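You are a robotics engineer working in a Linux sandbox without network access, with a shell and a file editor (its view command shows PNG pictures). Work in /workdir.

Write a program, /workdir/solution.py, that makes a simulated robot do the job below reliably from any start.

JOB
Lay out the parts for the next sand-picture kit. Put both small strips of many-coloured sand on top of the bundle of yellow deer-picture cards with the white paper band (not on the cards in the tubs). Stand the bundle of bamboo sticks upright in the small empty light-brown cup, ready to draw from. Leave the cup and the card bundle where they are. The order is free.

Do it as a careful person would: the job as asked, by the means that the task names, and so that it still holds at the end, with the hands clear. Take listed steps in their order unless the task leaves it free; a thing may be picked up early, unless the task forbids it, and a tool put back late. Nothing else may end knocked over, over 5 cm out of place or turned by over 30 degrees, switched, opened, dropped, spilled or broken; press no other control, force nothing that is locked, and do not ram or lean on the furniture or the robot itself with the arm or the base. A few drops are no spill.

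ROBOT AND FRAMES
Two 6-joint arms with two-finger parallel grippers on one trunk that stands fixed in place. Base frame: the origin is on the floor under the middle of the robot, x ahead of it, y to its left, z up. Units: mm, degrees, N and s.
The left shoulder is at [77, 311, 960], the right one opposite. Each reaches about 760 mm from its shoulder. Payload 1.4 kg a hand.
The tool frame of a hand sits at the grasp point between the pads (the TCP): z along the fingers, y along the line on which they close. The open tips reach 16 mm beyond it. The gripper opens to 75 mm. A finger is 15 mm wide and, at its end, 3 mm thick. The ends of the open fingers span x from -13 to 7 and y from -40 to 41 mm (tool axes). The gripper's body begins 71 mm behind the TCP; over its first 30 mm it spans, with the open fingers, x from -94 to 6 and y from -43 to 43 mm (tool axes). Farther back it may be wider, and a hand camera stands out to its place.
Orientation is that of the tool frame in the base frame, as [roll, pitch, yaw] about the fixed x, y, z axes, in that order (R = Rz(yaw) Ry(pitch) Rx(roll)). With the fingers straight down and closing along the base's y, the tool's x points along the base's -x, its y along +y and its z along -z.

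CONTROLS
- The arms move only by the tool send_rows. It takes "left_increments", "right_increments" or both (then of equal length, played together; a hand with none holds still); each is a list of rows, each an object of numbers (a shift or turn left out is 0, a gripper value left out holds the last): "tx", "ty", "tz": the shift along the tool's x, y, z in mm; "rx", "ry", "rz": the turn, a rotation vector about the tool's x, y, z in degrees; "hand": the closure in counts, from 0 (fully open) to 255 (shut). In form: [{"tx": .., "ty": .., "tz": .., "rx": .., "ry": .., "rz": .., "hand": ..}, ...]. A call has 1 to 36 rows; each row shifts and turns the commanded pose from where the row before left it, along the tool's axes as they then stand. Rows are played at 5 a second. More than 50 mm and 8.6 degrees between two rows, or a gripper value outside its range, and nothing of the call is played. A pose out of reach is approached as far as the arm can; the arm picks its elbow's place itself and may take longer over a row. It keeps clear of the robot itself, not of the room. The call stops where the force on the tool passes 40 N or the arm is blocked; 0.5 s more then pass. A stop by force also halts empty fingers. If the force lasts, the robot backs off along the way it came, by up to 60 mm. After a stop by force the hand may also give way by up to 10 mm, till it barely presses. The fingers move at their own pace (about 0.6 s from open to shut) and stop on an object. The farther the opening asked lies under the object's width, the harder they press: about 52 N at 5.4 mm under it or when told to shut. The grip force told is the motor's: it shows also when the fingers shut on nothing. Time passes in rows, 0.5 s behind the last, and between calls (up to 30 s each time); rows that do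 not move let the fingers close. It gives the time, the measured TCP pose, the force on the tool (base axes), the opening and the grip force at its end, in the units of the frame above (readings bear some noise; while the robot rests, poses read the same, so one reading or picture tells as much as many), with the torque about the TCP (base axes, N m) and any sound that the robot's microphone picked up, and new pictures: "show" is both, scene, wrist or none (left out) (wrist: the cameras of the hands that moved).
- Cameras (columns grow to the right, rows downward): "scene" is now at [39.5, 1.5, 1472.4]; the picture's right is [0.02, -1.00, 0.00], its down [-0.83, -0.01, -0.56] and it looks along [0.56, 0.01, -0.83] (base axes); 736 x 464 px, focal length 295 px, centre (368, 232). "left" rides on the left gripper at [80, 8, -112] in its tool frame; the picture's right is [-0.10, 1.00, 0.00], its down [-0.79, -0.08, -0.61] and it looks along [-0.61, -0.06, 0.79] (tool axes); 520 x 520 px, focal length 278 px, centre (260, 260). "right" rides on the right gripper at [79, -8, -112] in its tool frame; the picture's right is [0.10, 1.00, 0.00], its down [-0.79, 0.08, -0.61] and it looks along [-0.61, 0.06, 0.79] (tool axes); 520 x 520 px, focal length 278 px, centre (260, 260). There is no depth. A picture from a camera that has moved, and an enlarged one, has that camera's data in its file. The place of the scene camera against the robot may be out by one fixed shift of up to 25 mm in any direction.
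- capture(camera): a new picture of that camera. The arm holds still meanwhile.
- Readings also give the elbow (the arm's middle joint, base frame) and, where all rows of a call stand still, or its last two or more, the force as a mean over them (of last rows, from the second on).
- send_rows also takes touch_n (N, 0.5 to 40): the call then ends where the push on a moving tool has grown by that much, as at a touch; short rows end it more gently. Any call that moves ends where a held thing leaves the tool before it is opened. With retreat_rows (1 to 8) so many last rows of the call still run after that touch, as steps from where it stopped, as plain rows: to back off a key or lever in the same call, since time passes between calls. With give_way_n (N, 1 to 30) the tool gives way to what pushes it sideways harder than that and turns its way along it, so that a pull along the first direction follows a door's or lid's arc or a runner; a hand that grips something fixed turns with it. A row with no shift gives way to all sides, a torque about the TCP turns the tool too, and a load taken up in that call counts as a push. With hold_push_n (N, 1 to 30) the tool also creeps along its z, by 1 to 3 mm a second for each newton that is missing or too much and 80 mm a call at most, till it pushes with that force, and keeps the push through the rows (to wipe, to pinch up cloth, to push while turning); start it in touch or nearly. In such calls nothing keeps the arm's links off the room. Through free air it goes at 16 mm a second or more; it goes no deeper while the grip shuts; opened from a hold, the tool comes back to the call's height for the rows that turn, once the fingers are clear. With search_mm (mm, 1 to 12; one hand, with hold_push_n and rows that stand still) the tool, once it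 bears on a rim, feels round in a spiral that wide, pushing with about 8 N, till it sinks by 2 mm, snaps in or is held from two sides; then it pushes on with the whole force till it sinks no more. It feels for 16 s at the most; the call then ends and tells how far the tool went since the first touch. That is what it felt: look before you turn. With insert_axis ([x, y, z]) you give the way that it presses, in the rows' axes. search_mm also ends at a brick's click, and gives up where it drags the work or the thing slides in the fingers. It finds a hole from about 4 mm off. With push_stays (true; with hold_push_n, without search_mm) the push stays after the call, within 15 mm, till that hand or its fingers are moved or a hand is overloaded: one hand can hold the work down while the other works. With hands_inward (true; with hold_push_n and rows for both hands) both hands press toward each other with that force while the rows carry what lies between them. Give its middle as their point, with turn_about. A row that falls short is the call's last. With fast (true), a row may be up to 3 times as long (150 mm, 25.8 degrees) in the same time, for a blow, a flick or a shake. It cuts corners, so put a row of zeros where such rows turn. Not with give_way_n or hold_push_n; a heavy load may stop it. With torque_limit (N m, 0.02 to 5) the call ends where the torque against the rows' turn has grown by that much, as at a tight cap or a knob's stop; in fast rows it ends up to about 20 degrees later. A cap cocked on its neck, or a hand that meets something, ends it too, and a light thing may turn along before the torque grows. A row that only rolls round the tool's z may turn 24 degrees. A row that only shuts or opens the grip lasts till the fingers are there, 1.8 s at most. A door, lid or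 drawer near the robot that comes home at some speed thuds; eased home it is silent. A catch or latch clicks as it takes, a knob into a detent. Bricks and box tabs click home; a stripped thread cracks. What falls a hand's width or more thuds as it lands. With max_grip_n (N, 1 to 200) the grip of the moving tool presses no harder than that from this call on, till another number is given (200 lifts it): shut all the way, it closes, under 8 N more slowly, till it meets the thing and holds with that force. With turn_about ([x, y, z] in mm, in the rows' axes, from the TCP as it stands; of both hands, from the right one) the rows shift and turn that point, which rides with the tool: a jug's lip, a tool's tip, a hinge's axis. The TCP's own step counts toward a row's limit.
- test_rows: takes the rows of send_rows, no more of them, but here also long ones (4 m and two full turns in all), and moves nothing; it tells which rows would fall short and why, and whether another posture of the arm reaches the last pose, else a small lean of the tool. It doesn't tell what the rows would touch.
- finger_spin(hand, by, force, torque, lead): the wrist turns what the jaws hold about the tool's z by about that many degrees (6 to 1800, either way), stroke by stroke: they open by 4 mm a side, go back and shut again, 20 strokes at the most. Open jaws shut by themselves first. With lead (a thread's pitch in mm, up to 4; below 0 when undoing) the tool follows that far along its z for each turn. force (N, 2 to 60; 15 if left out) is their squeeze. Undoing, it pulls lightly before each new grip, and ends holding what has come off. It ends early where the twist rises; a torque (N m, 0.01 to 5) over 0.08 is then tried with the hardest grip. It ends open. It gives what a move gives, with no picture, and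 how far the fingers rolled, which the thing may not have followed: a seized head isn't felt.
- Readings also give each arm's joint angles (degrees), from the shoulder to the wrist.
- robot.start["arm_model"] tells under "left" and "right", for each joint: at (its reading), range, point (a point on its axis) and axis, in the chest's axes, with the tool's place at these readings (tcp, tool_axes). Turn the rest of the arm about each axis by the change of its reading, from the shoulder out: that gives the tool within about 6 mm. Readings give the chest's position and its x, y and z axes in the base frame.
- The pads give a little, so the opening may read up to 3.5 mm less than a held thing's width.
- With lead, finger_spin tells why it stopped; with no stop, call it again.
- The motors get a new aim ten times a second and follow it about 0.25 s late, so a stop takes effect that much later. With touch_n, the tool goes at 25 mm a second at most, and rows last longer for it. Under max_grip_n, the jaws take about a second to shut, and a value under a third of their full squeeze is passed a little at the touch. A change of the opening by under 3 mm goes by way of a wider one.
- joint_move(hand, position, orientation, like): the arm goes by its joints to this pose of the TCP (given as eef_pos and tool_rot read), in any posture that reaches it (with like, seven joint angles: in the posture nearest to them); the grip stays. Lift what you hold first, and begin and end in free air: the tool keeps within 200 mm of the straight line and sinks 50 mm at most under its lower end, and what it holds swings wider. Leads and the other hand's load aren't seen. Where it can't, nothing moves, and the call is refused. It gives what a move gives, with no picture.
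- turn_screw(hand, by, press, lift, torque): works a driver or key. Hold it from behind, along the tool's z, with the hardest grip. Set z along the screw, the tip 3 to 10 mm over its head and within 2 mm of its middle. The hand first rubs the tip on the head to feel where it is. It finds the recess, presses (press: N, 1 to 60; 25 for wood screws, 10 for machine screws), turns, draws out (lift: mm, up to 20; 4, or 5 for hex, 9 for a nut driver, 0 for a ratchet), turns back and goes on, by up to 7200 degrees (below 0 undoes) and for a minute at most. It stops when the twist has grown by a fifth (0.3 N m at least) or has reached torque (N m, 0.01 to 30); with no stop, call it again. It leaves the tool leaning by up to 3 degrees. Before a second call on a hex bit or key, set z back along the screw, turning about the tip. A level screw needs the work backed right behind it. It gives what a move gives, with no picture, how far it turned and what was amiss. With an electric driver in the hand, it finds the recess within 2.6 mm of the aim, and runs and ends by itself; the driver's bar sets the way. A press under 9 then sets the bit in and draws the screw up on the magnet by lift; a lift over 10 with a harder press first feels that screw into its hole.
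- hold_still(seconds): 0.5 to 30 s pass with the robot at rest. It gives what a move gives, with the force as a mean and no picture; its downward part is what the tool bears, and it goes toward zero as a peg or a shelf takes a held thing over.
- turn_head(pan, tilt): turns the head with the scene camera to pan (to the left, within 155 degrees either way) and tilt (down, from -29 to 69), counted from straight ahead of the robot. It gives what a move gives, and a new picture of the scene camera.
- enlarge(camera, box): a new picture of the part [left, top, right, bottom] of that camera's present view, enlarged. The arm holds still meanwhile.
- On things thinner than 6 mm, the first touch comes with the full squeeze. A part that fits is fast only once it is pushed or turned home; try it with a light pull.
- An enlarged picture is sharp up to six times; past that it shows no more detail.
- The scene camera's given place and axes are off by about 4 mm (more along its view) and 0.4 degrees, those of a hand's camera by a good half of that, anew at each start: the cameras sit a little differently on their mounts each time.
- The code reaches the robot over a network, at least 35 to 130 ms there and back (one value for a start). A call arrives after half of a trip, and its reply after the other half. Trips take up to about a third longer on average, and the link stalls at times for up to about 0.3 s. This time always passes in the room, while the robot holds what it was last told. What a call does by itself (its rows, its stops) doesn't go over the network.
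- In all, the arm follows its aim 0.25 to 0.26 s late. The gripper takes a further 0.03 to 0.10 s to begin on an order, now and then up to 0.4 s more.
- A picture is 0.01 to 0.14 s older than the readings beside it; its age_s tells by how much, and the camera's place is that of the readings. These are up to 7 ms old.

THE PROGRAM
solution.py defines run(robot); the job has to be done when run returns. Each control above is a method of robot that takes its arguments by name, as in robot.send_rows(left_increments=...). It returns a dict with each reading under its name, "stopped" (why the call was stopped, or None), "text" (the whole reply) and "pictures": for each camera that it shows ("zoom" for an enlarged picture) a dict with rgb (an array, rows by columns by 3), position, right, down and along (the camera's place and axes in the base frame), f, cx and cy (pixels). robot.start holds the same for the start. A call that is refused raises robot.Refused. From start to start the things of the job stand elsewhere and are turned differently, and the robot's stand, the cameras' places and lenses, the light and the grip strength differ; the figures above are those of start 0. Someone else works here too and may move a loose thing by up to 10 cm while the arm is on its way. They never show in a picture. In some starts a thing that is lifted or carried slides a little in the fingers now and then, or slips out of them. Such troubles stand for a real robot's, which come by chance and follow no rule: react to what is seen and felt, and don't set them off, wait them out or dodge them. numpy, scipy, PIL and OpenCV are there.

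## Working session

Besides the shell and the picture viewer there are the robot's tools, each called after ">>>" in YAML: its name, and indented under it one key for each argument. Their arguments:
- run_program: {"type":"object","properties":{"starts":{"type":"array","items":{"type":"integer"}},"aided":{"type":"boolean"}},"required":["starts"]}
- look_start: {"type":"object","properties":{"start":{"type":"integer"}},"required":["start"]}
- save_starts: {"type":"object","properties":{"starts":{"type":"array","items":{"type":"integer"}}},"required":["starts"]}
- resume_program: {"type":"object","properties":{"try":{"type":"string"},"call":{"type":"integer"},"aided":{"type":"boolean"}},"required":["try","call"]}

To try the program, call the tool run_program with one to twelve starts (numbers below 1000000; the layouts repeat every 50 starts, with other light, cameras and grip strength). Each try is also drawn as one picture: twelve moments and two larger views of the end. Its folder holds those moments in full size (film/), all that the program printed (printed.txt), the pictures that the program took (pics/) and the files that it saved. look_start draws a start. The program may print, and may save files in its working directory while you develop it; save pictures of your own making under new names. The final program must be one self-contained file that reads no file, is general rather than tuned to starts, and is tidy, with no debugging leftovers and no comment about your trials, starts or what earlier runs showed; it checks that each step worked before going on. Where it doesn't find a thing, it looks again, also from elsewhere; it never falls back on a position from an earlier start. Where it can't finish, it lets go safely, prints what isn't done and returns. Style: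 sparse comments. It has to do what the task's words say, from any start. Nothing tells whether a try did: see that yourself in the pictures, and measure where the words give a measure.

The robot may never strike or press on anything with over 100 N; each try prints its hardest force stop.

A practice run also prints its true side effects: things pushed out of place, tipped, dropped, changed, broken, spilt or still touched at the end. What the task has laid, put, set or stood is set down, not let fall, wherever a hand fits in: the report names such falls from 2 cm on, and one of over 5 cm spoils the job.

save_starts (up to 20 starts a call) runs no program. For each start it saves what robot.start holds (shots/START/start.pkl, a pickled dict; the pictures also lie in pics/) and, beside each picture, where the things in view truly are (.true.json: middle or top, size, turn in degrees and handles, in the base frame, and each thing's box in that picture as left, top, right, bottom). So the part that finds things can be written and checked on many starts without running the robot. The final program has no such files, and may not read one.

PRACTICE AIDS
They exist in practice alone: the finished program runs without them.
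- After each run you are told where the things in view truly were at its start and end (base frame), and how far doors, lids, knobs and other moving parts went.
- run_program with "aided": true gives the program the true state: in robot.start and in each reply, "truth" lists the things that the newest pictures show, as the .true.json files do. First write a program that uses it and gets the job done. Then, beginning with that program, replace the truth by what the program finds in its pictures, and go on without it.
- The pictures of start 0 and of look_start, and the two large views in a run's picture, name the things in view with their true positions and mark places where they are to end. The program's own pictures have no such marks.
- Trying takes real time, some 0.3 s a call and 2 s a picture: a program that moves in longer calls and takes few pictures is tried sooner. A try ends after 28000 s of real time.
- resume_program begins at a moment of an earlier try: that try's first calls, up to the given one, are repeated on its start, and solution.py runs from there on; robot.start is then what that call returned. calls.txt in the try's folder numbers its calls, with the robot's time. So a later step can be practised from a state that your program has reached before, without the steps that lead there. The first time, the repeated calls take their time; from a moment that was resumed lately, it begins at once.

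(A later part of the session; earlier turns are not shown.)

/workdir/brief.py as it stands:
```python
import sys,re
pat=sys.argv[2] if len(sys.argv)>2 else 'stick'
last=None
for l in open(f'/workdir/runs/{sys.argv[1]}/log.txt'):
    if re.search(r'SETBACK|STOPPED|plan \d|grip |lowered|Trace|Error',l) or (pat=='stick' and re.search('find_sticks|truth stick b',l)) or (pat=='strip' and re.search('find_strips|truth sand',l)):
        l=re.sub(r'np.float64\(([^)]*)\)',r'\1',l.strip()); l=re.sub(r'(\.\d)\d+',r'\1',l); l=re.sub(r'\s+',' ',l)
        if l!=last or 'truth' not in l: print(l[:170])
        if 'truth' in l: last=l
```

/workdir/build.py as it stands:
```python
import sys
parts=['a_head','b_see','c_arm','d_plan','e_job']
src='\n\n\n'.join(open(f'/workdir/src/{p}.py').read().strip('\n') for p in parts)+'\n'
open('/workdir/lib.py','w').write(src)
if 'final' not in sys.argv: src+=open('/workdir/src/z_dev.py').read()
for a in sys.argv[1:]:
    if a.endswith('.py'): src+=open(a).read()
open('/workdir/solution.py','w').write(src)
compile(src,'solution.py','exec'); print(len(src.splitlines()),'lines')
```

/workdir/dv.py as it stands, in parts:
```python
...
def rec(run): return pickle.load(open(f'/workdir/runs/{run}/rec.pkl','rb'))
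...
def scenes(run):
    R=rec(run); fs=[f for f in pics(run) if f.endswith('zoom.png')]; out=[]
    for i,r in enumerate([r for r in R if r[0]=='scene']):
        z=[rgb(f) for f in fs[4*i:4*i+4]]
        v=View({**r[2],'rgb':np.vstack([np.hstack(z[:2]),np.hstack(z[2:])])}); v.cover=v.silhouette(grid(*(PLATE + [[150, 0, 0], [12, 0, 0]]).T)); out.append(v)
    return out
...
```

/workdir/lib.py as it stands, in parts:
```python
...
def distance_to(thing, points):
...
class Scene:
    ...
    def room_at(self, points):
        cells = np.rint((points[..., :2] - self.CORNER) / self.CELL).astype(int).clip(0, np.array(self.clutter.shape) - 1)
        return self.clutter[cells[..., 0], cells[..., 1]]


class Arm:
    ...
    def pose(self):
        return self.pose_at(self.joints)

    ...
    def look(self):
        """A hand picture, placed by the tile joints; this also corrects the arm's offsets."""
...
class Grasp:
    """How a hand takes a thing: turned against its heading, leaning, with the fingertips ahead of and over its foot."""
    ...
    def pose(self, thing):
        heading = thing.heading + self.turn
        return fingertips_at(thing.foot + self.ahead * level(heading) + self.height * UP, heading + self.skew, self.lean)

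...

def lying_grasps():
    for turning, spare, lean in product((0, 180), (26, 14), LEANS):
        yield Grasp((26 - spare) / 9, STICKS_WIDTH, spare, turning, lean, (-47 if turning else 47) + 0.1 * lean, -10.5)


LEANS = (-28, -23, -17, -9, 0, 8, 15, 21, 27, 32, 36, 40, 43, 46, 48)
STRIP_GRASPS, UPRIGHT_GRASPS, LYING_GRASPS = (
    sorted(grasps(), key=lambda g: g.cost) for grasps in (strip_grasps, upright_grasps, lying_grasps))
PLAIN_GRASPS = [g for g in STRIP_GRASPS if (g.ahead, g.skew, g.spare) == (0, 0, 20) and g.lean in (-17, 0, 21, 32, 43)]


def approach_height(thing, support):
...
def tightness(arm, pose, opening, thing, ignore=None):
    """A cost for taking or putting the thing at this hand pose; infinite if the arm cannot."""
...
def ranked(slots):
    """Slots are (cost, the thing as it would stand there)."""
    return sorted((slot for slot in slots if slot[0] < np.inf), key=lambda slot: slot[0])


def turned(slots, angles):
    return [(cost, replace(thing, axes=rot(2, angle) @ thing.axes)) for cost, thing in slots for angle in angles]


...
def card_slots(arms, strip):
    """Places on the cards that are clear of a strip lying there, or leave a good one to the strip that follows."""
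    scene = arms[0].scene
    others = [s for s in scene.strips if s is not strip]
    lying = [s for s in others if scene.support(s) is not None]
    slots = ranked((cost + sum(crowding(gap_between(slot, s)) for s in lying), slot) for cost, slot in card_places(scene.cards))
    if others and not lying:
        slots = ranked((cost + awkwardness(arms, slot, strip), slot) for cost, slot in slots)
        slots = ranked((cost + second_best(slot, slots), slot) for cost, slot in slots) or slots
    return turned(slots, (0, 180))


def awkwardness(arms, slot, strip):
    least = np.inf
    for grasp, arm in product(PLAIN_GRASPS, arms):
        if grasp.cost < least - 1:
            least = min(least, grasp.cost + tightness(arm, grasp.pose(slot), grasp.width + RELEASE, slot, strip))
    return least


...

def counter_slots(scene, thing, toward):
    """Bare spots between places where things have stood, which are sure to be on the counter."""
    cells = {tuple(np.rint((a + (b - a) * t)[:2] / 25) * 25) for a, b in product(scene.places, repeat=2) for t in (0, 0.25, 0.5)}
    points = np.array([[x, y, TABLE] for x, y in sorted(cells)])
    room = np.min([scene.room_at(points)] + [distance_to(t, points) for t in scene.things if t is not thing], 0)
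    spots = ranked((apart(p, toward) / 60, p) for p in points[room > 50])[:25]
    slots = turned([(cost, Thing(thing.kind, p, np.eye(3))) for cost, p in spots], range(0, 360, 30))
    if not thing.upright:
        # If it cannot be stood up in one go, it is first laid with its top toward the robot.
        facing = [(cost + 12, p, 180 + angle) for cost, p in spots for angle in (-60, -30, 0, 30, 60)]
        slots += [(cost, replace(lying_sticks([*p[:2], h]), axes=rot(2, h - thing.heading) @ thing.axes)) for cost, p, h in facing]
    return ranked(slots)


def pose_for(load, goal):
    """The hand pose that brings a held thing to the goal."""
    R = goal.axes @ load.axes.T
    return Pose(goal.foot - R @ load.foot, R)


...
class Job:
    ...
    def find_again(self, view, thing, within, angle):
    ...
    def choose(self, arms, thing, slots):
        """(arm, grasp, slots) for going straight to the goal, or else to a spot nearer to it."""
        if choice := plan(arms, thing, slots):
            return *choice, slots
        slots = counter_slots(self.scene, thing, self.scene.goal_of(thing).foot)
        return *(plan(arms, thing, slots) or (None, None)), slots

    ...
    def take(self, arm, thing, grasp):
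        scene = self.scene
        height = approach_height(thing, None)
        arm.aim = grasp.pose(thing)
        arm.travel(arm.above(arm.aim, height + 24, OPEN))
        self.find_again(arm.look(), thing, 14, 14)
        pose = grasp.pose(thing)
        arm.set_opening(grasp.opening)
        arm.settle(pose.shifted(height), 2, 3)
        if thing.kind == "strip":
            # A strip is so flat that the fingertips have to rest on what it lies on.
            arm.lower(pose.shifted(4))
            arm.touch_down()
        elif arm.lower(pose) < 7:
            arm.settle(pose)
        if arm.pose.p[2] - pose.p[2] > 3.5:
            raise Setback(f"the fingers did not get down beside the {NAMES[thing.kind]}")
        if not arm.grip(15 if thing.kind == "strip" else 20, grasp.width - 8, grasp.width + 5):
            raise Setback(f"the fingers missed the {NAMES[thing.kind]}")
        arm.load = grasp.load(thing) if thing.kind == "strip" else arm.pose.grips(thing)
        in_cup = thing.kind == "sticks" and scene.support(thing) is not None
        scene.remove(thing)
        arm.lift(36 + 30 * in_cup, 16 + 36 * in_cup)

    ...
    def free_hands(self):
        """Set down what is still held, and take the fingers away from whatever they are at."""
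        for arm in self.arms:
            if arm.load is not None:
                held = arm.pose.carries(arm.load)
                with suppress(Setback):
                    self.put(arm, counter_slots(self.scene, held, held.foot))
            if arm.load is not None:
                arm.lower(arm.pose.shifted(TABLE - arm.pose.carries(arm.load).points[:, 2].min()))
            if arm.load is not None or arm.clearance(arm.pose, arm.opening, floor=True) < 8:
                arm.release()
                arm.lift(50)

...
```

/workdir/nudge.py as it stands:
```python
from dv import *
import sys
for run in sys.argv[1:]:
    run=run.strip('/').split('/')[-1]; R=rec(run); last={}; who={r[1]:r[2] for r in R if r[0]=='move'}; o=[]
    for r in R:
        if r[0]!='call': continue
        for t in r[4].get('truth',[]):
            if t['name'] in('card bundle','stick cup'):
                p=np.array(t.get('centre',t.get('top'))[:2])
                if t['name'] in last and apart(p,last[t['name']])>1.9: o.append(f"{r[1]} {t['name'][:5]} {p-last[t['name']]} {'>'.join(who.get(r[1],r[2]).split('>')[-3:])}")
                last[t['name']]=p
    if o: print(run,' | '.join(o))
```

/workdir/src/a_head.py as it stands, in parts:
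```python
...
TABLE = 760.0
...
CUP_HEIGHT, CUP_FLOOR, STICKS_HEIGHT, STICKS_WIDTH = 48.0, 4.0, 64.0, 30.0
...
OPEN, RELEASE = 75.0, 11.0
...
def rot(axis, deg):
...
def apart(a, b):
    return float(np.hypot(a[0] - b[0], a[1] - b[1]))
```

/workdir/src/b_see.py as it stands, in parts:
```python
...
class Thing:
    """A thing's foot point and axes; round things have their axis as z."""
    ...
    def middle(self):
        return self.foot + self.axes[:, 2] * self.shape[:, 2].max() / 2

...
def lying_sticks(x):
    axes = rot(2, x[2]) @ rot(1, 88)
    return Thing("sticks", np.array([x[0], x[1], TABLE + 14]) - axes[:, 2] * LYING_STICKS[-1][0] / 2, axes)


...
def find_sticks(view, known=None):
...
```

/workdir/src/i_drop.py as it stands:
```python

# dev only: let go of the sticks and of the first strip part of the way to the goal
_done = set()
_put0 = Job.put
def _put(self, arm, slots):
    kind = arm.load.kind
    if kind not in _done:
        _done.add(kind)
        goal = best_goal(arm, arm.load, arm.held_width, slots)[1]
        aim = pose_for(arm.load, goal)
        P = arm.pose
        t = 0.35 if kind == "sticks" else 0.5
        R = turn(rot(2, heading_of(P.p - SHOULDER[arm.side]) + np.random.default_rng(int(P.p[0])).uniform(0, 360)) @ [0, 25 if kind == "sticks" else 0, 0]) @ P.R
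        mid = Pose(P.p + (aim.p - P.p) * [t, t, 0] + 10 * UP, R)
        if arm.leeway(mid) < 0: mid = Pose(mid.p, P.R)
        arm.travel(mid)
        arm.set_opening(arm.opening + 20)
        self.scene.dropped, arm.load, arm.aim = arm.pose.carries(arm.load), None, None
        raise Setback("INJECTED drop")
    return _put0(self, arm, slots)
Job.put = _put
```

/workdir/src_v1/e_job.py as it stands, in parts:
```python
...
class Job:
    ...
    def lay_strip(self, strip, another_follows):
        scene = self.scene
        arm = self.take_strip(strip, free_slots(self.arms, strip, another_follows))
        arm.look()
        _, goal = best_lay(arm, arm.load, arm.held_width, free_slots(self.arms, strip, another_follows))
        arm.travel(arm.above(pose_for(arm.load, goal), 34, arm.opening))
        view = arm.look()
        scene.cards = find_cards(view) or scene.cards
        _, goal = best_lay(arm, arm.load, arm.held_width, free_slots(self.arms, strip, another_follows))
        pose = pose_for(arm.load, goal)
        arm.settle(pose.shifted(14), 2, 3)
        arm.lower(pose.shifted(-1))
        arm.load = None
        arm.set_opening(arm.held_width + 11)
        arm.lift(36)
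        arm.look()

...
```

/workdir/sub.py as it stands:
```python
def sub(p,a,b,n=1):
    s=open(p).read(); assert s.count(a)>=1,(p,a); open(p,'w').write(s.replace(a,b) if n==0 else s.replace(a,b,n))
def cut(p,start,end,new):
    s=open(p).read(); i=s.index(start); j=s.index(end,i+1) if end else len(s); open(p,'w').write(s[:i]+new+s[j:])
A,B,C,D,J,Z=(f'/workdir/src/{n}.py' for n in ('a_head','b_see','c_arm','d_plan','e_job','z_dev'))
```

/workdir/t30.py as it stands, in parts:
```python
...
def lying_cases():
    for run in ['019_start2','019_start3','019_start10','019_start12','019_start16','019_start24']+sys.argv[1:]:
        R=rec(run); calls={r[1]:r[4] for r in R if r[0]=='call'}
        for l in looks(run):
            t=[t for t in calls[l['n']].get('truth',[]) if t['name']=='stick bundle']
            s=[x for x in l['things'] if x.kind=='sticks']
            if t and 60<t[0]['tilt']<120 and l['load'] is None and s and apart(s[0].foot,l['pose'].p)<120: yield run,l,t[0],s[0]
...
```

View /workdir/v/m.png

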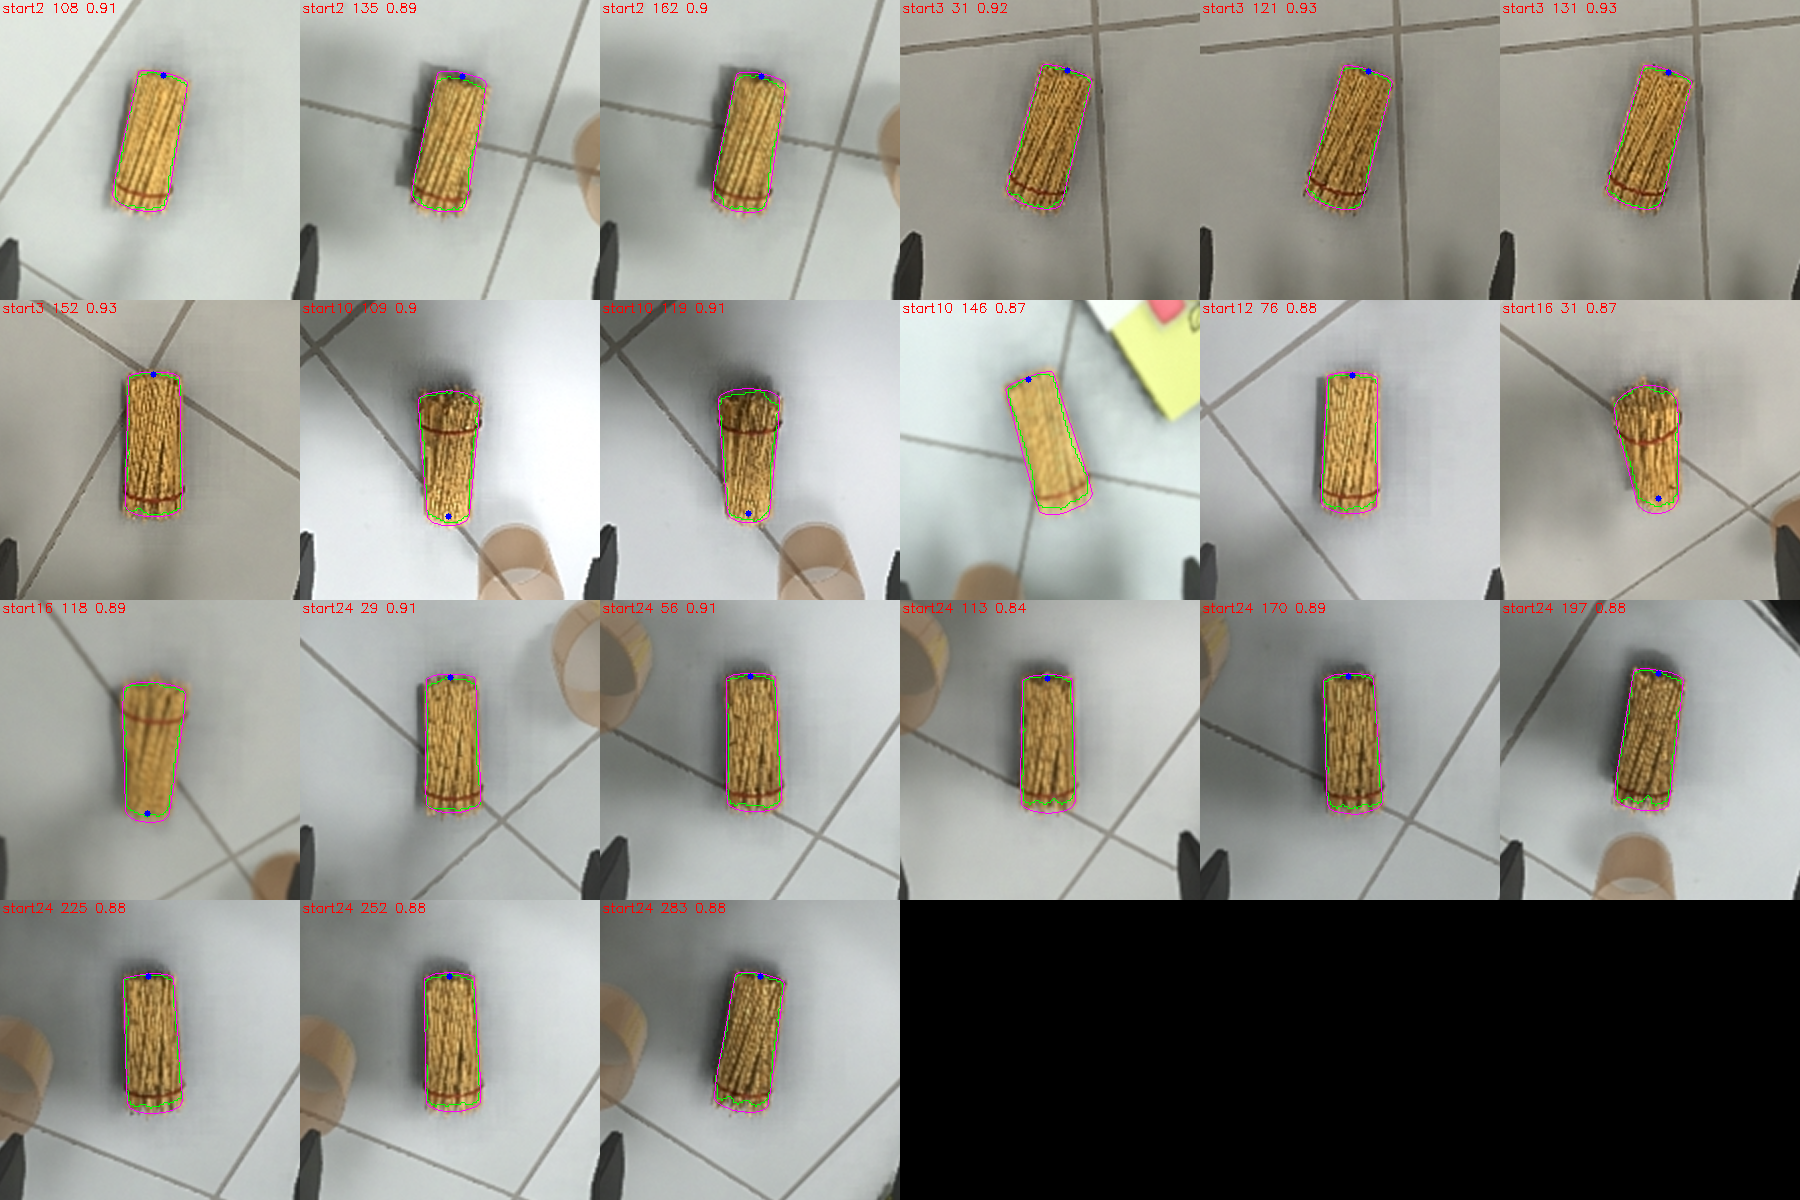

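```bash
cd /workdir; cat t27.py | head -50; cat > t31.py <<'E'
from t30 import *
for run in ['019_start2','019_start3','019_start10','019_start12','019_start16','019_start24']:
    R=rec(run); calls={r[1]:r[4] for r in R if r[0]=='call'}; o=[]
    V=[(r[1],v,'S') for r,v in zip([r for r in R if r[0]=='scene'],scenes(run))]+[(l['n'],l['view'],'h') for r_,l,t,s in lying_cases() if r_==run]
    for n,v,k in sorted(V,key=lambda x:x[0]):
        t=[t for m in range(max(n-4,1),n+1) for t in calls[m].get('truth',[]) if t['name']=='stick bundle']
        if not t or not 60<t[-1]['tilt']<120: continue
        f=find_sticks(v); o.append(f"{k}{n}:"+('None' if f is None else f"{'UP' if f.upright else ''}{f.heading:.0f}/{f.score:.2f}({f.middle[0]-t[-1]['centre'][0]:.0f},{f.middle[1]-t[-1]['centre'][1]:.0f})"))
    print(run,' '.join(o))
E
python3 t31.py
```

```text
from dv import *
import sys
from multiprocessing import Pool
def work(run):
    out=[]; R=rec(run); calls={r[1]:r for r in R if r[0]=='call'}; S=scenes(run); sc=Scene(); sc.base=sh=base_shift(S[0])
    heads=[r for r in R if r[0]=='call' and r[2]=='turn_head']
    items=[('H',c,v,None) for c,v in list(zip(heads,S))[:4]]+[('W',calls[l['n']],l['view'],l) for l in looks(run)[:9]]
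    for kind,c,v,l in items:
        sc.behind_plate(v); tr=c[4].get('truth',[])
        for f,name in((find_cup,'stick cup'),(find_sticks,'stick bundle'),(find_cards,'card bundle')):
            T=[np.array(t.get('centre',t.get('top')))+sh for t in tr if t['name']==name]
            near=bool(T) and (l is None or apart(T[0],l['pose'].p)<70)
            if l and l['load'] is not None:
                if f is find_sticks: continue
                t=f(v,None,v.silhouette(l['pose'].carries(l['load']).grown(1.15)))
            else: t=f(v)
            if t is None:
                if near: out.append(f'{run} {kind} {c[1]} MISSED {name}')
            elif not T or apart(t.middle,T[0])>7: out.append(f'{run} {kind} {c[1]} {name} off {apart(t.middle,T[0]) if T else -1:.0f} at {t.foot[:2]} sc{t.score:.2f} seen{t.seen:.2f} {"NEAR" if near else ""}')
    return out
if __name__=='__main__':
    runs={}
    for r in sorted(glob.glob('runs/01[03567]_start*')): runs[r.split('start')[1]]=r.split('/')[1]
    with Pool(2) as p: print('\n'.join(sum(p.map(work,list(runs.values())),[])))
019_start2 S27:-61/0.86(-12,-13) S46:-61/0.86(-12,-13) S76:-61/0.86(-12,-13) S106:-61/0.86(-12,-13) h108:-62/0.91(-10,-16) h110:-62/0.94(-10,-16) S133:3/0.85(-13,-17) h135:3/0.89(-13,-18) h137:2/0.94(-11,-17) S160:1/0.85(-12,-17) h162:1/0.90(-12,-18) h164:1/0.89(-10,-18)
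019_start3 S29:-111/0.94(-1,-14) h31:-111/0.92(-1,-13) h33:-111/0.94(-3,-15) S39:-111/0.94(-1,-15) S59:-111/0.94(-1,-14) S89:-111/0.94(-1,-14) S119:-111/0.94(-1,-14) h121:-111/0.93(-1,-14) h123:-110/0.92(-1,-14) S129:-111/0.95(-1,-14) h131:-111/0.93(-1,-14) h133:-111/0.95(-1,-14) S150:-58/0.88(-4,-11) h152:-58/0.93(-3,-13) h154:-58/0.90(-3,-13)
019_start10 S31:-127/0.92(8,-21) S52:49/0.84(6,-23) S81:-128/0.93(8,-21) S107:-127/0.92(8,-21) h109:-126/0.90(8,-21) h111:-127/0.91(8,-20) S117:-127/0.92(8,-21) h119:-126/0.91(8,-21) h121:-124/0.91(8,-18) S144:-61/0.89(6,-20) h146:-61/0.87(7,-20) h148:-63/0.78(8,-21)
019_start12 S29:-35/0.82(-13,-10) S48:-34/0.83(-13,-10) S74:-35/0.82(-13,-10) h76:-35/0.88(-11,-12) h78:-36/0.88(-9,-12)
019_start16 S29:140/0.85(25,-4) h31:140/0.87(24,-3) h33:139/0.86(25,-3) S39:140/0.85(25,-4) S58:140/0.85(25,-4) S88:140/0.87(24,-3) S116:140/0.85(25,-3) h118:141/0.89(23,-2) h120:142/0.86(24,-3)
019_start24 S27:-46/0.88(14,-9) h29:-46/0.91(14,-10) h31:-46/0.94(15,-11) S54:31/0.90(14,-12) h56:30/0.91(14,-12) h58:30/0.94(14,-12) S64:30/0.89(14,-12) S84:30/0.89(14,-12) S111:30/0.89(14,-12) h113:31/0.84(15,-12) h115:30/0.94(14,-12) S139:30/0.87(15,-13) S168:29/0.88(15,-13) h170:29/0.89(15,-12) h172:30/0.87(16,-11) S195:29/0.94(15,-12) h197:30/0.88(15,-13) h199:29/0.89(15,-12) S223:28/0.89(15,-12) h225:28/0.88(16,-12) h227:29/0.87(15,-11) S250:28/0.90(14,-12) h252:27/0.88(15,-12) h254:27/0.89(15,-11) S281:28/0.91(15,-13) h283:29/0.88(15,-12) h285:29/0.85(16,-12) S308:28/0.91(15,-13)
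```

```bash
cd /workdir; python3 - <<'E'
from sub import *
cut(D,"def counter_slots(","def pose_for(",'''def counter_slots(arms, thing, toward):
    """Bare spots between places where things have stood, which are sure to be on the counter."""
    scene = arms[0].scene
    cells = {tuple(np.rint((a + (b - a) * t)[:2] / 25) * 25) for a, b in product(scene.places, repeat=2) for t in (0, 0.25, 0.5)}
    points = np.array([[x, y, TABLE] for x, y in sorted(cells)])
    room = np.min([scene.room_at(points)] + [distance_to(t, points) for t in scene.things if t is not thing], 0)
    spots = ranked((apart(p, toward) / 60, p) for p in points[room > 50])
    slots = turned([(cost, Thing(thing.kind, p, np.eye(3))) for cost, p in spots[:25] + spots[25::4]], range(0, 360, 30))
    if not thing.upright:
        # If it cannot be stood up in one go, it is first laid where a hand can come at its top end.
        for (cost, p), heading in product(spots[::len(spots) // 30 + 1], range(120, 241, 30)):
            laid = replace(lying_sticks([*p[:2], heading]), axes=rot(2, heading - thing.heading) @ thing.axes)
            slots.append((20 + cost / 3 + awkwardness(arms, laid, thing, END_GRASPS), laid))
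    return ranked(slots)


''')
sub(D,"awkwardness(arms, slot, strip), slot)","awkwardness(arms, slot, strip, PLAIN_GRASPS), slot)")
sub(D,'''def awkwardness(arms, slot, strip):
    least = np.inf
    for grasp, arm in product(PLAIN_GRASPS, arms):
        if grasp.cost < least - 1:
            least = min(least, grasp.cost + tightness(arm, grasp.pose(slot), grasp.width + RELEASE, slot, strip))
''','''def awkwardness(arms, slot, thing, grasps):
    least = np.inf
    for grasp, arm in product(grasps, arms):
        if grasp.cost < least - 1:
            least = min(least, grasp.cost + tightness(arm, grasp.pose(slot), grasp.width + RELEASE, slot, thing))
''')
sub(D,'''g.lean in (-17, 0, 21, 32, 43)]
''','''g.lean in (-17, 0, 21, 32, 43)]
END_GRASPS = [g for g in LYING_GRASPS if (g.turn, g.spare, g.lean) == (180, 26, 46)]
''')
sub(J,"counter_slots(self.scene, thing,","counter_slots(self.arms, thing,")
sub(J,"counter_slots(self.scene, held,","counter_slots(self.arms, held,")
E
python3 build.py src/i_drop.py; (python3 t27.py > v/t27.txt 2>&1 &) ; sleep 200; cat v/t27.txt
```

```text
1562 lines
013_start0 W 32 MISSED stick cup
010_start2 W 30 MISSED stick cup
010_start3 W 31 MISSED stick cup
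010_start4 W 30 MISSED stick cup
010_start6 W 29 MISSED stick cup
010_start7 H 3 MISSED card bundle
010_start7 H 36 MISSED card bundle
010_start7 H 62 MISSED card bundle
010_start7 W 11 card bundle off 30 at [426.1  50. ] sc0.95 seen0.17 
010_start7 W 31 MISSED stick cup
016_start1 W 50 MISSED card bundle
016_start1 W 63 stick bundle off 20 at [421.9 179.9] sc0.84 seen0.84 
013_start10 W 31 MISSED stick cup
013_start11 W 32 MISSED stick cup
013_start11 W 35 card bundle off 13 at [364.8 128.1] sc0.85 seen0.79 
013_start12 W 32 MISSED stick cup
013_start13 W 31 MISSED stick cup
013_start14 W 34 MISSED stick cup
013_start15 W 31 MISSED stick cup
013_start8 W 33 MISSED stick cup
013_start9 W 31 MISSED stick cup
015_start16 W 30 card bundle off 29 at [480.3 216.6] sc0.93 seen0.23 
015_start16 W 33 card bundle off 29 at [479.9 216.6] sc0.93 seen0.19 
015_start16 W 39 MISSED stick cup
015_start16 W 42 card bundle off 29 at [479.8 216.6] sc0.90 seen0.14 
016_start17 W 53 MISSED card bundle
015_start18 W 31 MISSED stick cup
015_start19 W 31 MISSED stick cup
015_start20 W 33 MISSED stick cup
015_start21 W 31 MISSED stick cup
017_start22 W 77 MISSED card bundle
015_start23 W 31 MISSED stick cup
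015_start25 W 31 MISSED stick cup
017_start5 W 78 MISSED card bundle
017_start29 H 67 MISSED stick bundle
017_start51 W 51 card bundle off 9 at [192.4 270.3] sc0.86 seen0.67 NEAR
```

>>> run_program:
  starts: [24,2,16,10,7,21]
  aided: true

```text
start 24: the program ran to its end; ended at 250 s after 148 calls; force stops 0; side effects: none; picture: runs/022_start24/film.png
truly, at the start (base frame, mm): sand strip middle [338.0, 190.0, 763.0], turned -90.0 degrees; card bundle middle [274.0, 69.0, 770.0], turned 13.0 degrees; sand strip middle [462.0, 111.0, 763.0], turned -22.0 degrees; stick bundle middle [215.0, -228.0, 792.0], turned -136.0 degrees; stick cup top [327.0, -148.0, 764.0], turned -149.0 degrees; stick cup middle [327.0, -148.0, 784.0], turned -149.0 degrees
truly, at the end (base frame, mm): sand strip middle [246.0, 60.0, 783.0], turned -76.0 degrees; card bundle middle [274.0, 69.0, 770.0], turned 13.0 degrees; sand strip middle [287.0, 77.0, 783.0], turned -76.0 degrees; stick bundle middle [278.0, -196.0, 775.0], turned -75.0 degrees; stick cup top [327.0, -148.0, 764.0], turned -149.0 degrees; marker pen middle [333.0, -650.0, 769.0], turned -78.0 degrees
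truly, parts that move: top stock drawer slides from 0 (shut) to 475 (open) mm: 0 at the start, 0 to 0 on the way, 0 at the end
Trying again: INJECTED drop.
Trying again: INJECTED drop.
Trying again: the right hand cannot take the stick bundle.
Trying again: the right hand cannot take the stick bundle.
Trying again: the right hand cannot take the stick bundle.
Trying again: the right hand cannot take the stick bundle.
Trying again: the right hand cannot take the stick bundle.
Not done: a stick bundle is not in its place.

start 2: the program ran to its end; ended at 277 s after 159 calls; force stops 0; side effects: none; picture: runs/022_start2/film.png
truly, at the start (base frame, mm): sand strip middle [467.0, 140.0, 763.0], turned 112.0 degrees; card bundle middle [443.0, -87.0, 770.0], turned 12.0 degrees; sand strip middle [568.0, -22.0, 763.0], turned 55.0 degrees; stick bundle middle [389.0, -360.0, 792.0], turned 161.0 degrees; stick cup top [347.0, -202.0, 764.0], turned -162.0 degrees; stick cup middle [347.0, -202.0, 784.0], turned -162.0 degrees; green mat middle [548.0, 436.0, 761.0]; small usb plug middle [396.0, 727.0, 763.0], turned -30.0 degrees
truly, at the end (base frame, mm): sand strip middle [456.0, -91.0, 783.0], turned 99.0 degrees; card bundle middle [441.0, -92.0, 770.0], turned 9.0 degrees; sand strip middle [412.0, -93.0, 783.0], turned 102.0 degrees; stick bundle middle [367.0, -306.0, 775.0], turned -168.0 degrees; stick cup top [347.0, -202.0, 764.0], turned -162.0 degrees
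Trying again: INJECTED drop.
Trying again: INJECTED drop.
Trying again: the stick bundle is not where it was.
Trying again: the stick bundle is not where it was.
Trying again: the stick bundle is not where it was.
Trying again: the stick bundle is not where it was.
Trying again: the stick bundle is not where it was.
Not done: a stick bundle is not in its place.

start 16: the program ran to its end; ended at 310 s after 194 calls; force stops 0; side effects: none; picture: runs/022_start16/film.png
truly, at the start (base frame, mm): sand strip middle [563.0, 243.0, 763.0], turned 106.0 degrees; card bundle middle [442.0, 194.0, 770.0], turned 11.0 degrees; sand strip middle [597.0, 62.0, 763.0], turned -93.0 degrees; stick bundle middle [422.0, -244.0, 792.0], turned 26.0 degrees; stick cup top [492.0, -123.0, 764.0], turned 107.0 degrees; stick cup middle [492.0, -123.0, 784.0], turned 107.0 degrees; top stock drawer middle [540.0, -70.0, 614.0], slid to 0.0 (shut 0.0, open 475.0)
truly, at the end (base frame, mm): sand strip middle [421.0, 193.0, 783.0], turned 101.0 degrees; card bundle middle [447.0, 196.0, 770.0], turned 11.0 degrees; sand strip middle [459.0, 202.0, 783.0], turned -78.0 degrees; stick bundle middle [491.0, -124.0, 796.0], turned -45.0 degrees; stick cup top [492.0, -123.0, 764.0], turned 107.0 degrees
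truly, parts that move: top stock drawer slides from 0 (shut) to 475 (open) mm: 0 at the start, 0 to 0 on the way, 0 at the end; second stock drawer slides from 0 (shut) to 475 (open) mm: 0 at the start, 0 to 0 on the way, 0 at the end; third stock drawer slides from 0 (shut) to 475 (open) mm: 0 at the start, 0 to 0 on the way, 0 at the end
Trying again: INJECTED drop.
Trying again: INJECTED drop.

start 10: the program ran to its end; ended at 229 s after 139 calls; force stops 0; side effects: none; picture: runs/022_start10/film.png
truly, at the start (base frame, mm): sand strip middle [525.0, 253.0, 763.0], turned -102.0 degrees; card bundle middle [392.0, 94.0, 770.0], turned 140.0 degrees; sand strip middle [620.0, -49.0, 763.0], turned 10.0 degrees; stick bundle middle [334.0, -199.0, 792.0], turned -171.0 degrees; stick cup top [346.0, -93.0, 764.0], turned -109.0 degrees; stick cup middle [346.0, -93.0, 784.0], turned -109.0 degrees; green mat middle [548.0, 436.0, 761.0]; small usb plug middle [396.0, 727.0, 763.0], turned -30.0 degrees
truly, at the end (base frame, mm): sand strip middle [327.0, 190.0, 783.0], turned -131.0 degrees; card bundle middle [344.0, 177.0, 770.0], turned 139.0 degrees; sand strip middle [358.0, 163.0, 783.0], turned 48.0 degrees; stick bundle middle [344.0, -94.0, 796.0], turned 152.0 degrees; stick cup top [346.0, -93.0, 764.0], turned -109.0 degrees
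Trying again: INJECTED drop.
Trying again: INJECTED drop.

start 7: the program ran to its end; ended at 279 s after 170 calls; force stops 0; side effects: none; picture: runs/022_start7/film.png
truly, at the start (base frame, mm): sand strip middle [669.0, 97.0, 763.0], turned 150.0 degrees; card bundle middle [410.0, 42.0, 770.0], turned 159.0 degrees; sand strip middle [519.0, -7.0, 763.0], turned -1.0 degrees; stick bundle middle [441.0, -228.0, 792.0], turned 65.0 degrees; stick cup top [499.0, -122.0, 764.0], turned 19.0 degrees; stick cup middle [499.0, -122.0, 784.0], turned 19.0 degrees; top stock drawer middle [490.0, -170.0, 614.0], slid to 0.0 (shut 0.0, open 475.0)
truly, at the end (base frame, mm): sand strip middle [424.0, 41.0, 783.0], turned 69.0 degrees; card bundle middle [410.0, 42.0, 770.0], turned 159.0 degrees; sand strip middle [384.0, 54.0, 783.0], turned -111.0 degrees; stick bundle middle [497.0, -122.0, 796.0], turned 139.0 degrees; stick cup top [499.0, -122.0, 764.0], turned 19.0 degrees
truly, parts that move: top stock drawer slides from 0 (shut) to 475 (open) mm: 0 at the start, 0 to 0 on the way, 0 at the end; second stock drawer slides from 0 (shut) to 475 (open) mm: 0 at the start, 0 to 0 on the way, 0 at the end; third stock drawer slides from 0 (shut) to 475 (open) mm: 0 at the start, 0 to 0 on the way, 0 at the end
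Trying again: INJECTED drop.
Trying again: INJECTED drop.

start 21: the program ran to its end; ended at 261 s after 165 calls; force stops 0; side effects: none; picture: runs/022_start21/film.png
truly, at the start (base frame, mm): sand strip middle [549.0, 60.0, 763.0], turned 168.0 degrees; card bundle middle [394.0, -103.0, 770.0], turned 154.0 degrees; sand strip middle [642.0, -141.0, 763.0], turned 41.0 degrees; stick bundle middle [377.0, -362.0, 792.0], turned -19.0 degrees; stick cup top [440.0, -283.0, 764.0], turned -62.0 degrees; stick cup middle [440.0, -283.0, 784.0], turned -62.0 degrees; green mat middle [548.0, 436.0, 761.0]; olive towel middle [645.0, -550.0, 781.0]
truly, at the end (base frame, mm): sand strip middle [366.0, -95.0, 783.0], turned -115.0 degrees; card bundle middle [394.0, -103.0, 770.0], turned 154.0 degrees; sand strip middle [403.0, -109.0, 783.0], turned 64.0 degrees; stick bundle middle [437.0, -282.0, 796.0], turned 91.0 degrees; stick cup top [440.0, -283.0, 764.0], turned -62.0 degrees
Trying again: INJECTED drop.
Trying again: INJECTED drop.
```

```bash
cd /workdir; python3 nudge.py runs/022*; python3 brief.py 022_start24 | grep -v "^truth" | sed -n '9,22p;36,46p'; echo; python3 brief.py 022_start2 | grep -v "^truth" | sed -n '9,60p'
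```

```text
022_start10 48 card  [-48.  83.] survey>park>travel
022_start16 64 card  [5. 2.] send_rows
022_start2 65 card  [-1. -4.] send_rows
find_sticks sticks [ 263.7 -217.3 773. ] h18 z[95.1 30.6 3.5] sc0.9 seen1.0 0.3s
plan 850 slots ('left', Grasp(cost=0.0, width=23.0, spare=20, turn=0, lean=0, ahead=0, height=0.5, skew=0)) 0.1s
plan 850 slots ('left', Grasp(cost=0.0, width=23.0, spare=20, turn=0, lean=0, ahead=0, height=0.5, skew=0)) 0.1s
lowered to 0.4
grip True o21.7
!! SETBACK in bring INJECTED drop
find_sticks sticks [ 263.7 -217.3 773. ] h18 z[95.1 30.6 3.5] sc0.9 seen1.0 0.3s
plan 850 slots ('right', Grasp(cost=0.1, width=23.0, spare=20, turn=180, lean=8, ahead=0, height=0.5, skew=0)) 0.1s
plan 850 slots ('right', Grasp(cost=0.1, width=23.0, spare=20, turn=180, lean=8, ahead=0, height=0.5, skew=0)) 0.0s
lowered to 0.0
grip True o21.4
lowered to 0.1
find_sticks sticks [ 263.6 -217.2 773. ] h18 z[95.1 30.8 3.5] sc0.9 seen1.0 0.3s
plan 280 slots ('left', Grasp(cost=0.0, width=23.0, spare=20, turn=0, lean=0, ahead=0, height=0.5, skew=0)) 0.1s
plan 331 slots None 0.1s
find_sticks sticks [ 263.8 -217.9 773. ] h19 z[94.6 32.2 3.5] sc0.8 seen1.0 0.1s
plan 0 slots None 0.0s
plan 331 slots None 0.1s
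!! SETBACK in bring the right hand cannot take the stick bundle
find_sticks sticks [ 263.7 -217.3 773. ] h18 z[95.1 30.6 3.5] sc0.9 seen1.0 0.3s
plan 0 slots None 0.0s
plan 331 slots None 0.1s
find_sticks sticks [ 263.9 -218. 773. ] h19 z[94.3 33. 3.5] sc0.8 seen1.0 0.1s
plan 0 slots None 0.0s
plan 331 slots None 0.1s

find_sticks sticks [ 387.4 -334.6 773. ] h159 z[-93.3 35.7 3.5] sc0.8 seen1.0 0.3s
plan 850 slots ('right', Grasp(cost=1.5, width=23.0, spare=20, turn=0, lean=27, ahead=0, height=0.5, skew=0)) 0.1s
plan 850 slots ('right', Grasp(cost=1.5, width=23.0, spare=20, turn=0, lean=27, ahead=0, height=0.5, skew=0)) 0.1s
lowered to 3.3
grip True o21.0
!! SETBACK in bring INJECTED drop
find_sticks sticks [ 387.4 -334.5 773. ] h159 z[-93.4 35.7 3.5] sc0.8 seen1.0 0.3s
plan 850 slots ('right', Grasp(cost=0.1, width=23.0, spare=20, turn=0, lean=8, ahead=0, height=0.5, skew=0)) 0.1s
plan 850 slots ('right', Grasp(cost=7.0, width=23.0, spare=20, turn=0, lean=15, ahead=13, height=0.5, skew=-30)) 0.8s
lowered to -1.9
grip True o21.6
lowered to 0.8
find_sticks sticks [ 387.4 -334.5 773. ] h159 z[-93.4 35.7 3.5] sc0.8 seen1.0 0.3s
plan 294 slots ('left', Grasp(cost=1.5, width=23.0, spare=20, turn=180, lean=27, ahead=0, height=0.5, skew=0)) 0.3s
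plan 294 slots ('left', Grasp(cost=0.9, width=23.0, spare=20, turn=180, lean=21, ahead=0, height=0.5, skew=0)) 0.2s
lowered to -1.2
grip True o21.1
lowered to 0.4
find_sticks sticks [ 387.3 -334.5 773. ] h159 z[-93.3 35.7 3.5] sc0.8 seen1.0 0.3s
plan 0 slots None 0.0s
plan 331 slots ('right', Grasp(cost=0.0, width=30.0, spare=26, turn=180, lean=40, ahead=-43.0, height=-10.5, skew=0.0)) 1.4s
find_sticks sticks [ 386.8 -334.1 773. ] h159 z[-93.4 35.5 3.5] sc0.9 seen1.0 0.1s
plan 0 slots None 0.0s
plan 331 slots ('right', Grasp(cost=0.0, width=30.0, spare=26, turn=180, lean=40, ahead=-43.0, height=-10.5, skew=0.0)) 1.6s
find_sticks sticks [ 328.4 -312. 773. ] h-21 z[ 93.3 -35.8 3.5] sc0.7 seen1.0 0.2s
!! SETBACK in find_again the stick bundle is not where it was
find_sticks sticks [ 387.3 -334.5 773. ] h159 z[-93.3 35.7 3.5] sc0.8 seen1.0 0.3s
plan 0 slots None 0.0s
plan 331 slots ('right', Grasp(cost=0.0, width=30.0, spare=26, turn=180, lean=40, ahead=-43.0, height=-10.5, skew=0.0)) 1.8s
find_sticks sticks [ 386.7 -334. 773. ] h159 z[-93.5 35.2 3.5] sc0.9 seen1.0 0.1s
plan 0 slots None 0.0s
plan 331 slots ('right', Grasp(cost=0.0, width=30.0, spare=26, turn=180, lean=40, ahead=-43.0, height=-10.5, skew=0.0)) 1.6s
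find_sticks sticks [ 328.4 -311.9 773. ] h-21 z[ 93.1 -36.4 3.5] sc0.7 seen1.0 0.1s
!! SETBACK in find_again the stick bundle is not where it was
find_sticks sticks [ 387.3 -334.5 773. ] h159 z[-93.3 35.7 3.5] sc0.8 seen1.0 0.3s
plan 0 slots None 0.0s
plan 331 slots ('right', Grasp(cost=0.0, width=30.0, spare=26, turn=180, lean=40, ahead=-43.0, height=-10.5, skew=0.0)) 1.6s
find_sticks sticks [ 386.9 -333.9 773. ] h159 z[-93.6 35. 3.5] sc0.9 seen1.0 0.1s
plan 0 slots None 0.0s
plan 331 slots ('right', Grasp(cost=0.0, width=30.0, spare=26, turn=180, lean=40, ahead=-43.0, height=-10.5, skew=0.0)) 1.6s
find_sticks sticks [ 328.6 -312.2 773. ] h-21 z[ 93.2 -36. 3.5] sc0.7 seen1.0 0.1s
!! SETBACK in find_again the stick bundle is not where it was
find_sticks sticks [ 387.3 -334.5 773. ] h159 z[-93.3 35.7 3.5] sc0.8 seen1.0 0.3s
plan 0 slots None 0.0s
plan 331 slots ('right', Grasp(cost=0.0, width=30.0, spare=26, turn=180, lean=40, ahead=-43.0, height=-10.5, skew=0.0)) 1.6s
find_sticks sticks [ 386.8 -333.9 773. ] h159 z[-93.5 35.4 3.5] sc0.9 seen1.0 0.1s
plan 0 slots None 0.0s
plan 331 slots ('right', Grasp(cost=0.0, width=30.0, spare=26, turn=180, lean=40, ahead=-43.0, height=-10.5, skew=0.0)) 1.7s
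find_sticks sticks [ 328. -312. 773.] h-20 z[ 93.9 -34.2 3.5] sc0.7 seen1.0 0.1s
!! SETBACK in find_again the stick bundle is not where it was
find_sticks sticks [ 387.3 -334.5 773. ] h159 z[-93.3 35.7 3.5] sc0.8 seen1.0 0.3s
plan 0 slots None 0.0s
```

```bash
cd /workdir; python3 - <<'E'
from sub import *
cut(D,"def lying_grasps(","LEANS = ",'''def lying_grasps():
    for turning, along, spare, lean in product((0, 180), (47, 33, 19), (26, 14), LEANS):
        cost = (26 - spare) / 9 + (47 - along) / 7
        yield Grasp(cost, STICKS_WIDTH, spare, turning, lean, (-along if turning else along) + 0.1 * lean, -10.5)


''')
sub(D,"if (g.turn, g.spare, g.lean) == (180, 26, 46)]","if (g.cost, g.turn, g.lean) == (0, 180, 46)]")
sub(J,'''        self.find_again(arm.look(), thing, 14, 14)
''','''        view = arm.look()
        # From here a lying bundle may show only its end.
        if thing.upright:
            self.find_again(view, thing, 14, 14)
''')
E
python3 build.py src/i_drop.py; grep -v "truth stick" runs/022_start10/log.txt | awk '/^ ?3[7-9] /{f=1} f{print} /^ 5[5-9] /{exit}' | cut -c1-170
```

```text
1566 lines
 37 t66 l bring>take>settle>line                   via0 p[531.3 233.  790.9] err[-1.7 -1.4  0.4] tip14.9 F[-0.4  0.5  1.3] o42.9
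 38 t67 l bring>take>settle>line                   via0 p[532.9 232.3 790.5] err[-0.1 -2.1  0. ] tip14.5 F[ 0.2 -0.7  0. ] o42.9
 39 t68 l bring>take>settle>line                   via0 p[532.8 233.1 790.8] err[-0.2 -1.3  0.3] tip14.8 F[ 3.1 -0.7 -0.1] o42.9
 40 t69 l bring>take>lower>line                    via0 p[531.6 233.7 781.5] err[-1.4 -0.7  1. ] tip5.5 F[-0.3 -1.9  2. ] o42.9
     lowered to 1.0
 41 t70 l bring>take>touch_down>line               via0 p[530.5 232.9 777.3] err[-1.1 -0.7  0.8] tip1.3 F[ 7.1 -2.3  3.4] o42.9
 42 t70 l bring>take>touch_down>line               via0 p[530.3 231.5 776.4] err[-0.2 -1.4  6.6] tip0.4 F[ 1.6 -1.   5.9] o43.0
    grip True o21.2
 45 t76 l bring>take>lift                          via1 p[530.  232.1 809.3] err[ 0.7 -0.8 -3.4] tip33.3 F[ 0.  -0.4 -1.7] o21.2
 46 t78 l bring>_put>travel                        via0 p[454.6 159.6 817.6] err[ 1.4 -1.2 -1.7] tip41.6 F[ 8.2 -2.8 -1.6] o21.2
  !! SETBACK in bring INJECTED drop
 48 t85 l survey>park>travel                       via0 p[  52.8  501.6 1033.8] err[ 3.3  1.  -2.9] tip257.0 F[0.3 2.3 2. ] o41.4
      truth sand strip [446.0, 182.0, 763.0] -103.0 0
      truth card bundle [344.0, 177.0, 770.0] 139.0 0
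      truth sand strip [620.0, -49.0, 763.0] 10.0 0
     find_cards cards [350.6 156.1 760. ] h139 z[  0.   0. 100.] sc0.97 seen1.02 0.6s
     find_cup cup [ 353.2 -114.   760. ] h0 z[  0.   0. 100.] sc0.97 seen1.05 0.3s
     find_sticks sticks [ 354.2 -166.3  760. ] h0 z[  0.   0. 100.] sc0.91 seen1.10 0.3s
     find_strips ['strip [627.5 -70.  760. ] h13 z[  0.   0. 100.] sc1.01 seen1.00', 'strip [453.6 161.5 760. ] h-103 z[  0.   0. 100.] sc1.00 seen1.00']
     card_slots 850 4.5s
     plan 850 slots ('left', Grasp(cost=0.0, width=np.float64(23.0), spare=20, turn=180, lean=0, ahead=0, height=0.5, skew=0)) 0.4s
 54 t98 l bring>look_at>travel                     via0 p[453.3 141.7 911.7] err[ 4.1 -0.3 -1.3] tip135.7 F[-6.9  1.1 -1.9] o75.1
      truth sand strip [446.0, 182.0, 763.0] -103.0 0
      truth card bundle [344.0, 177.0, 770.0] 139.0 0
      truth sand strip [620.0, -49.0, 763.0] 10.0 0
 55 look#6 o75.1 aligned=True off[  0.7  -0.8   0.7  -0.8   1.6   0.4   6.5 -20.3  -0.4] p[452.  140.4 911.8] shift[ 1.8 -1.7 -2. ] n2 0.2s
```

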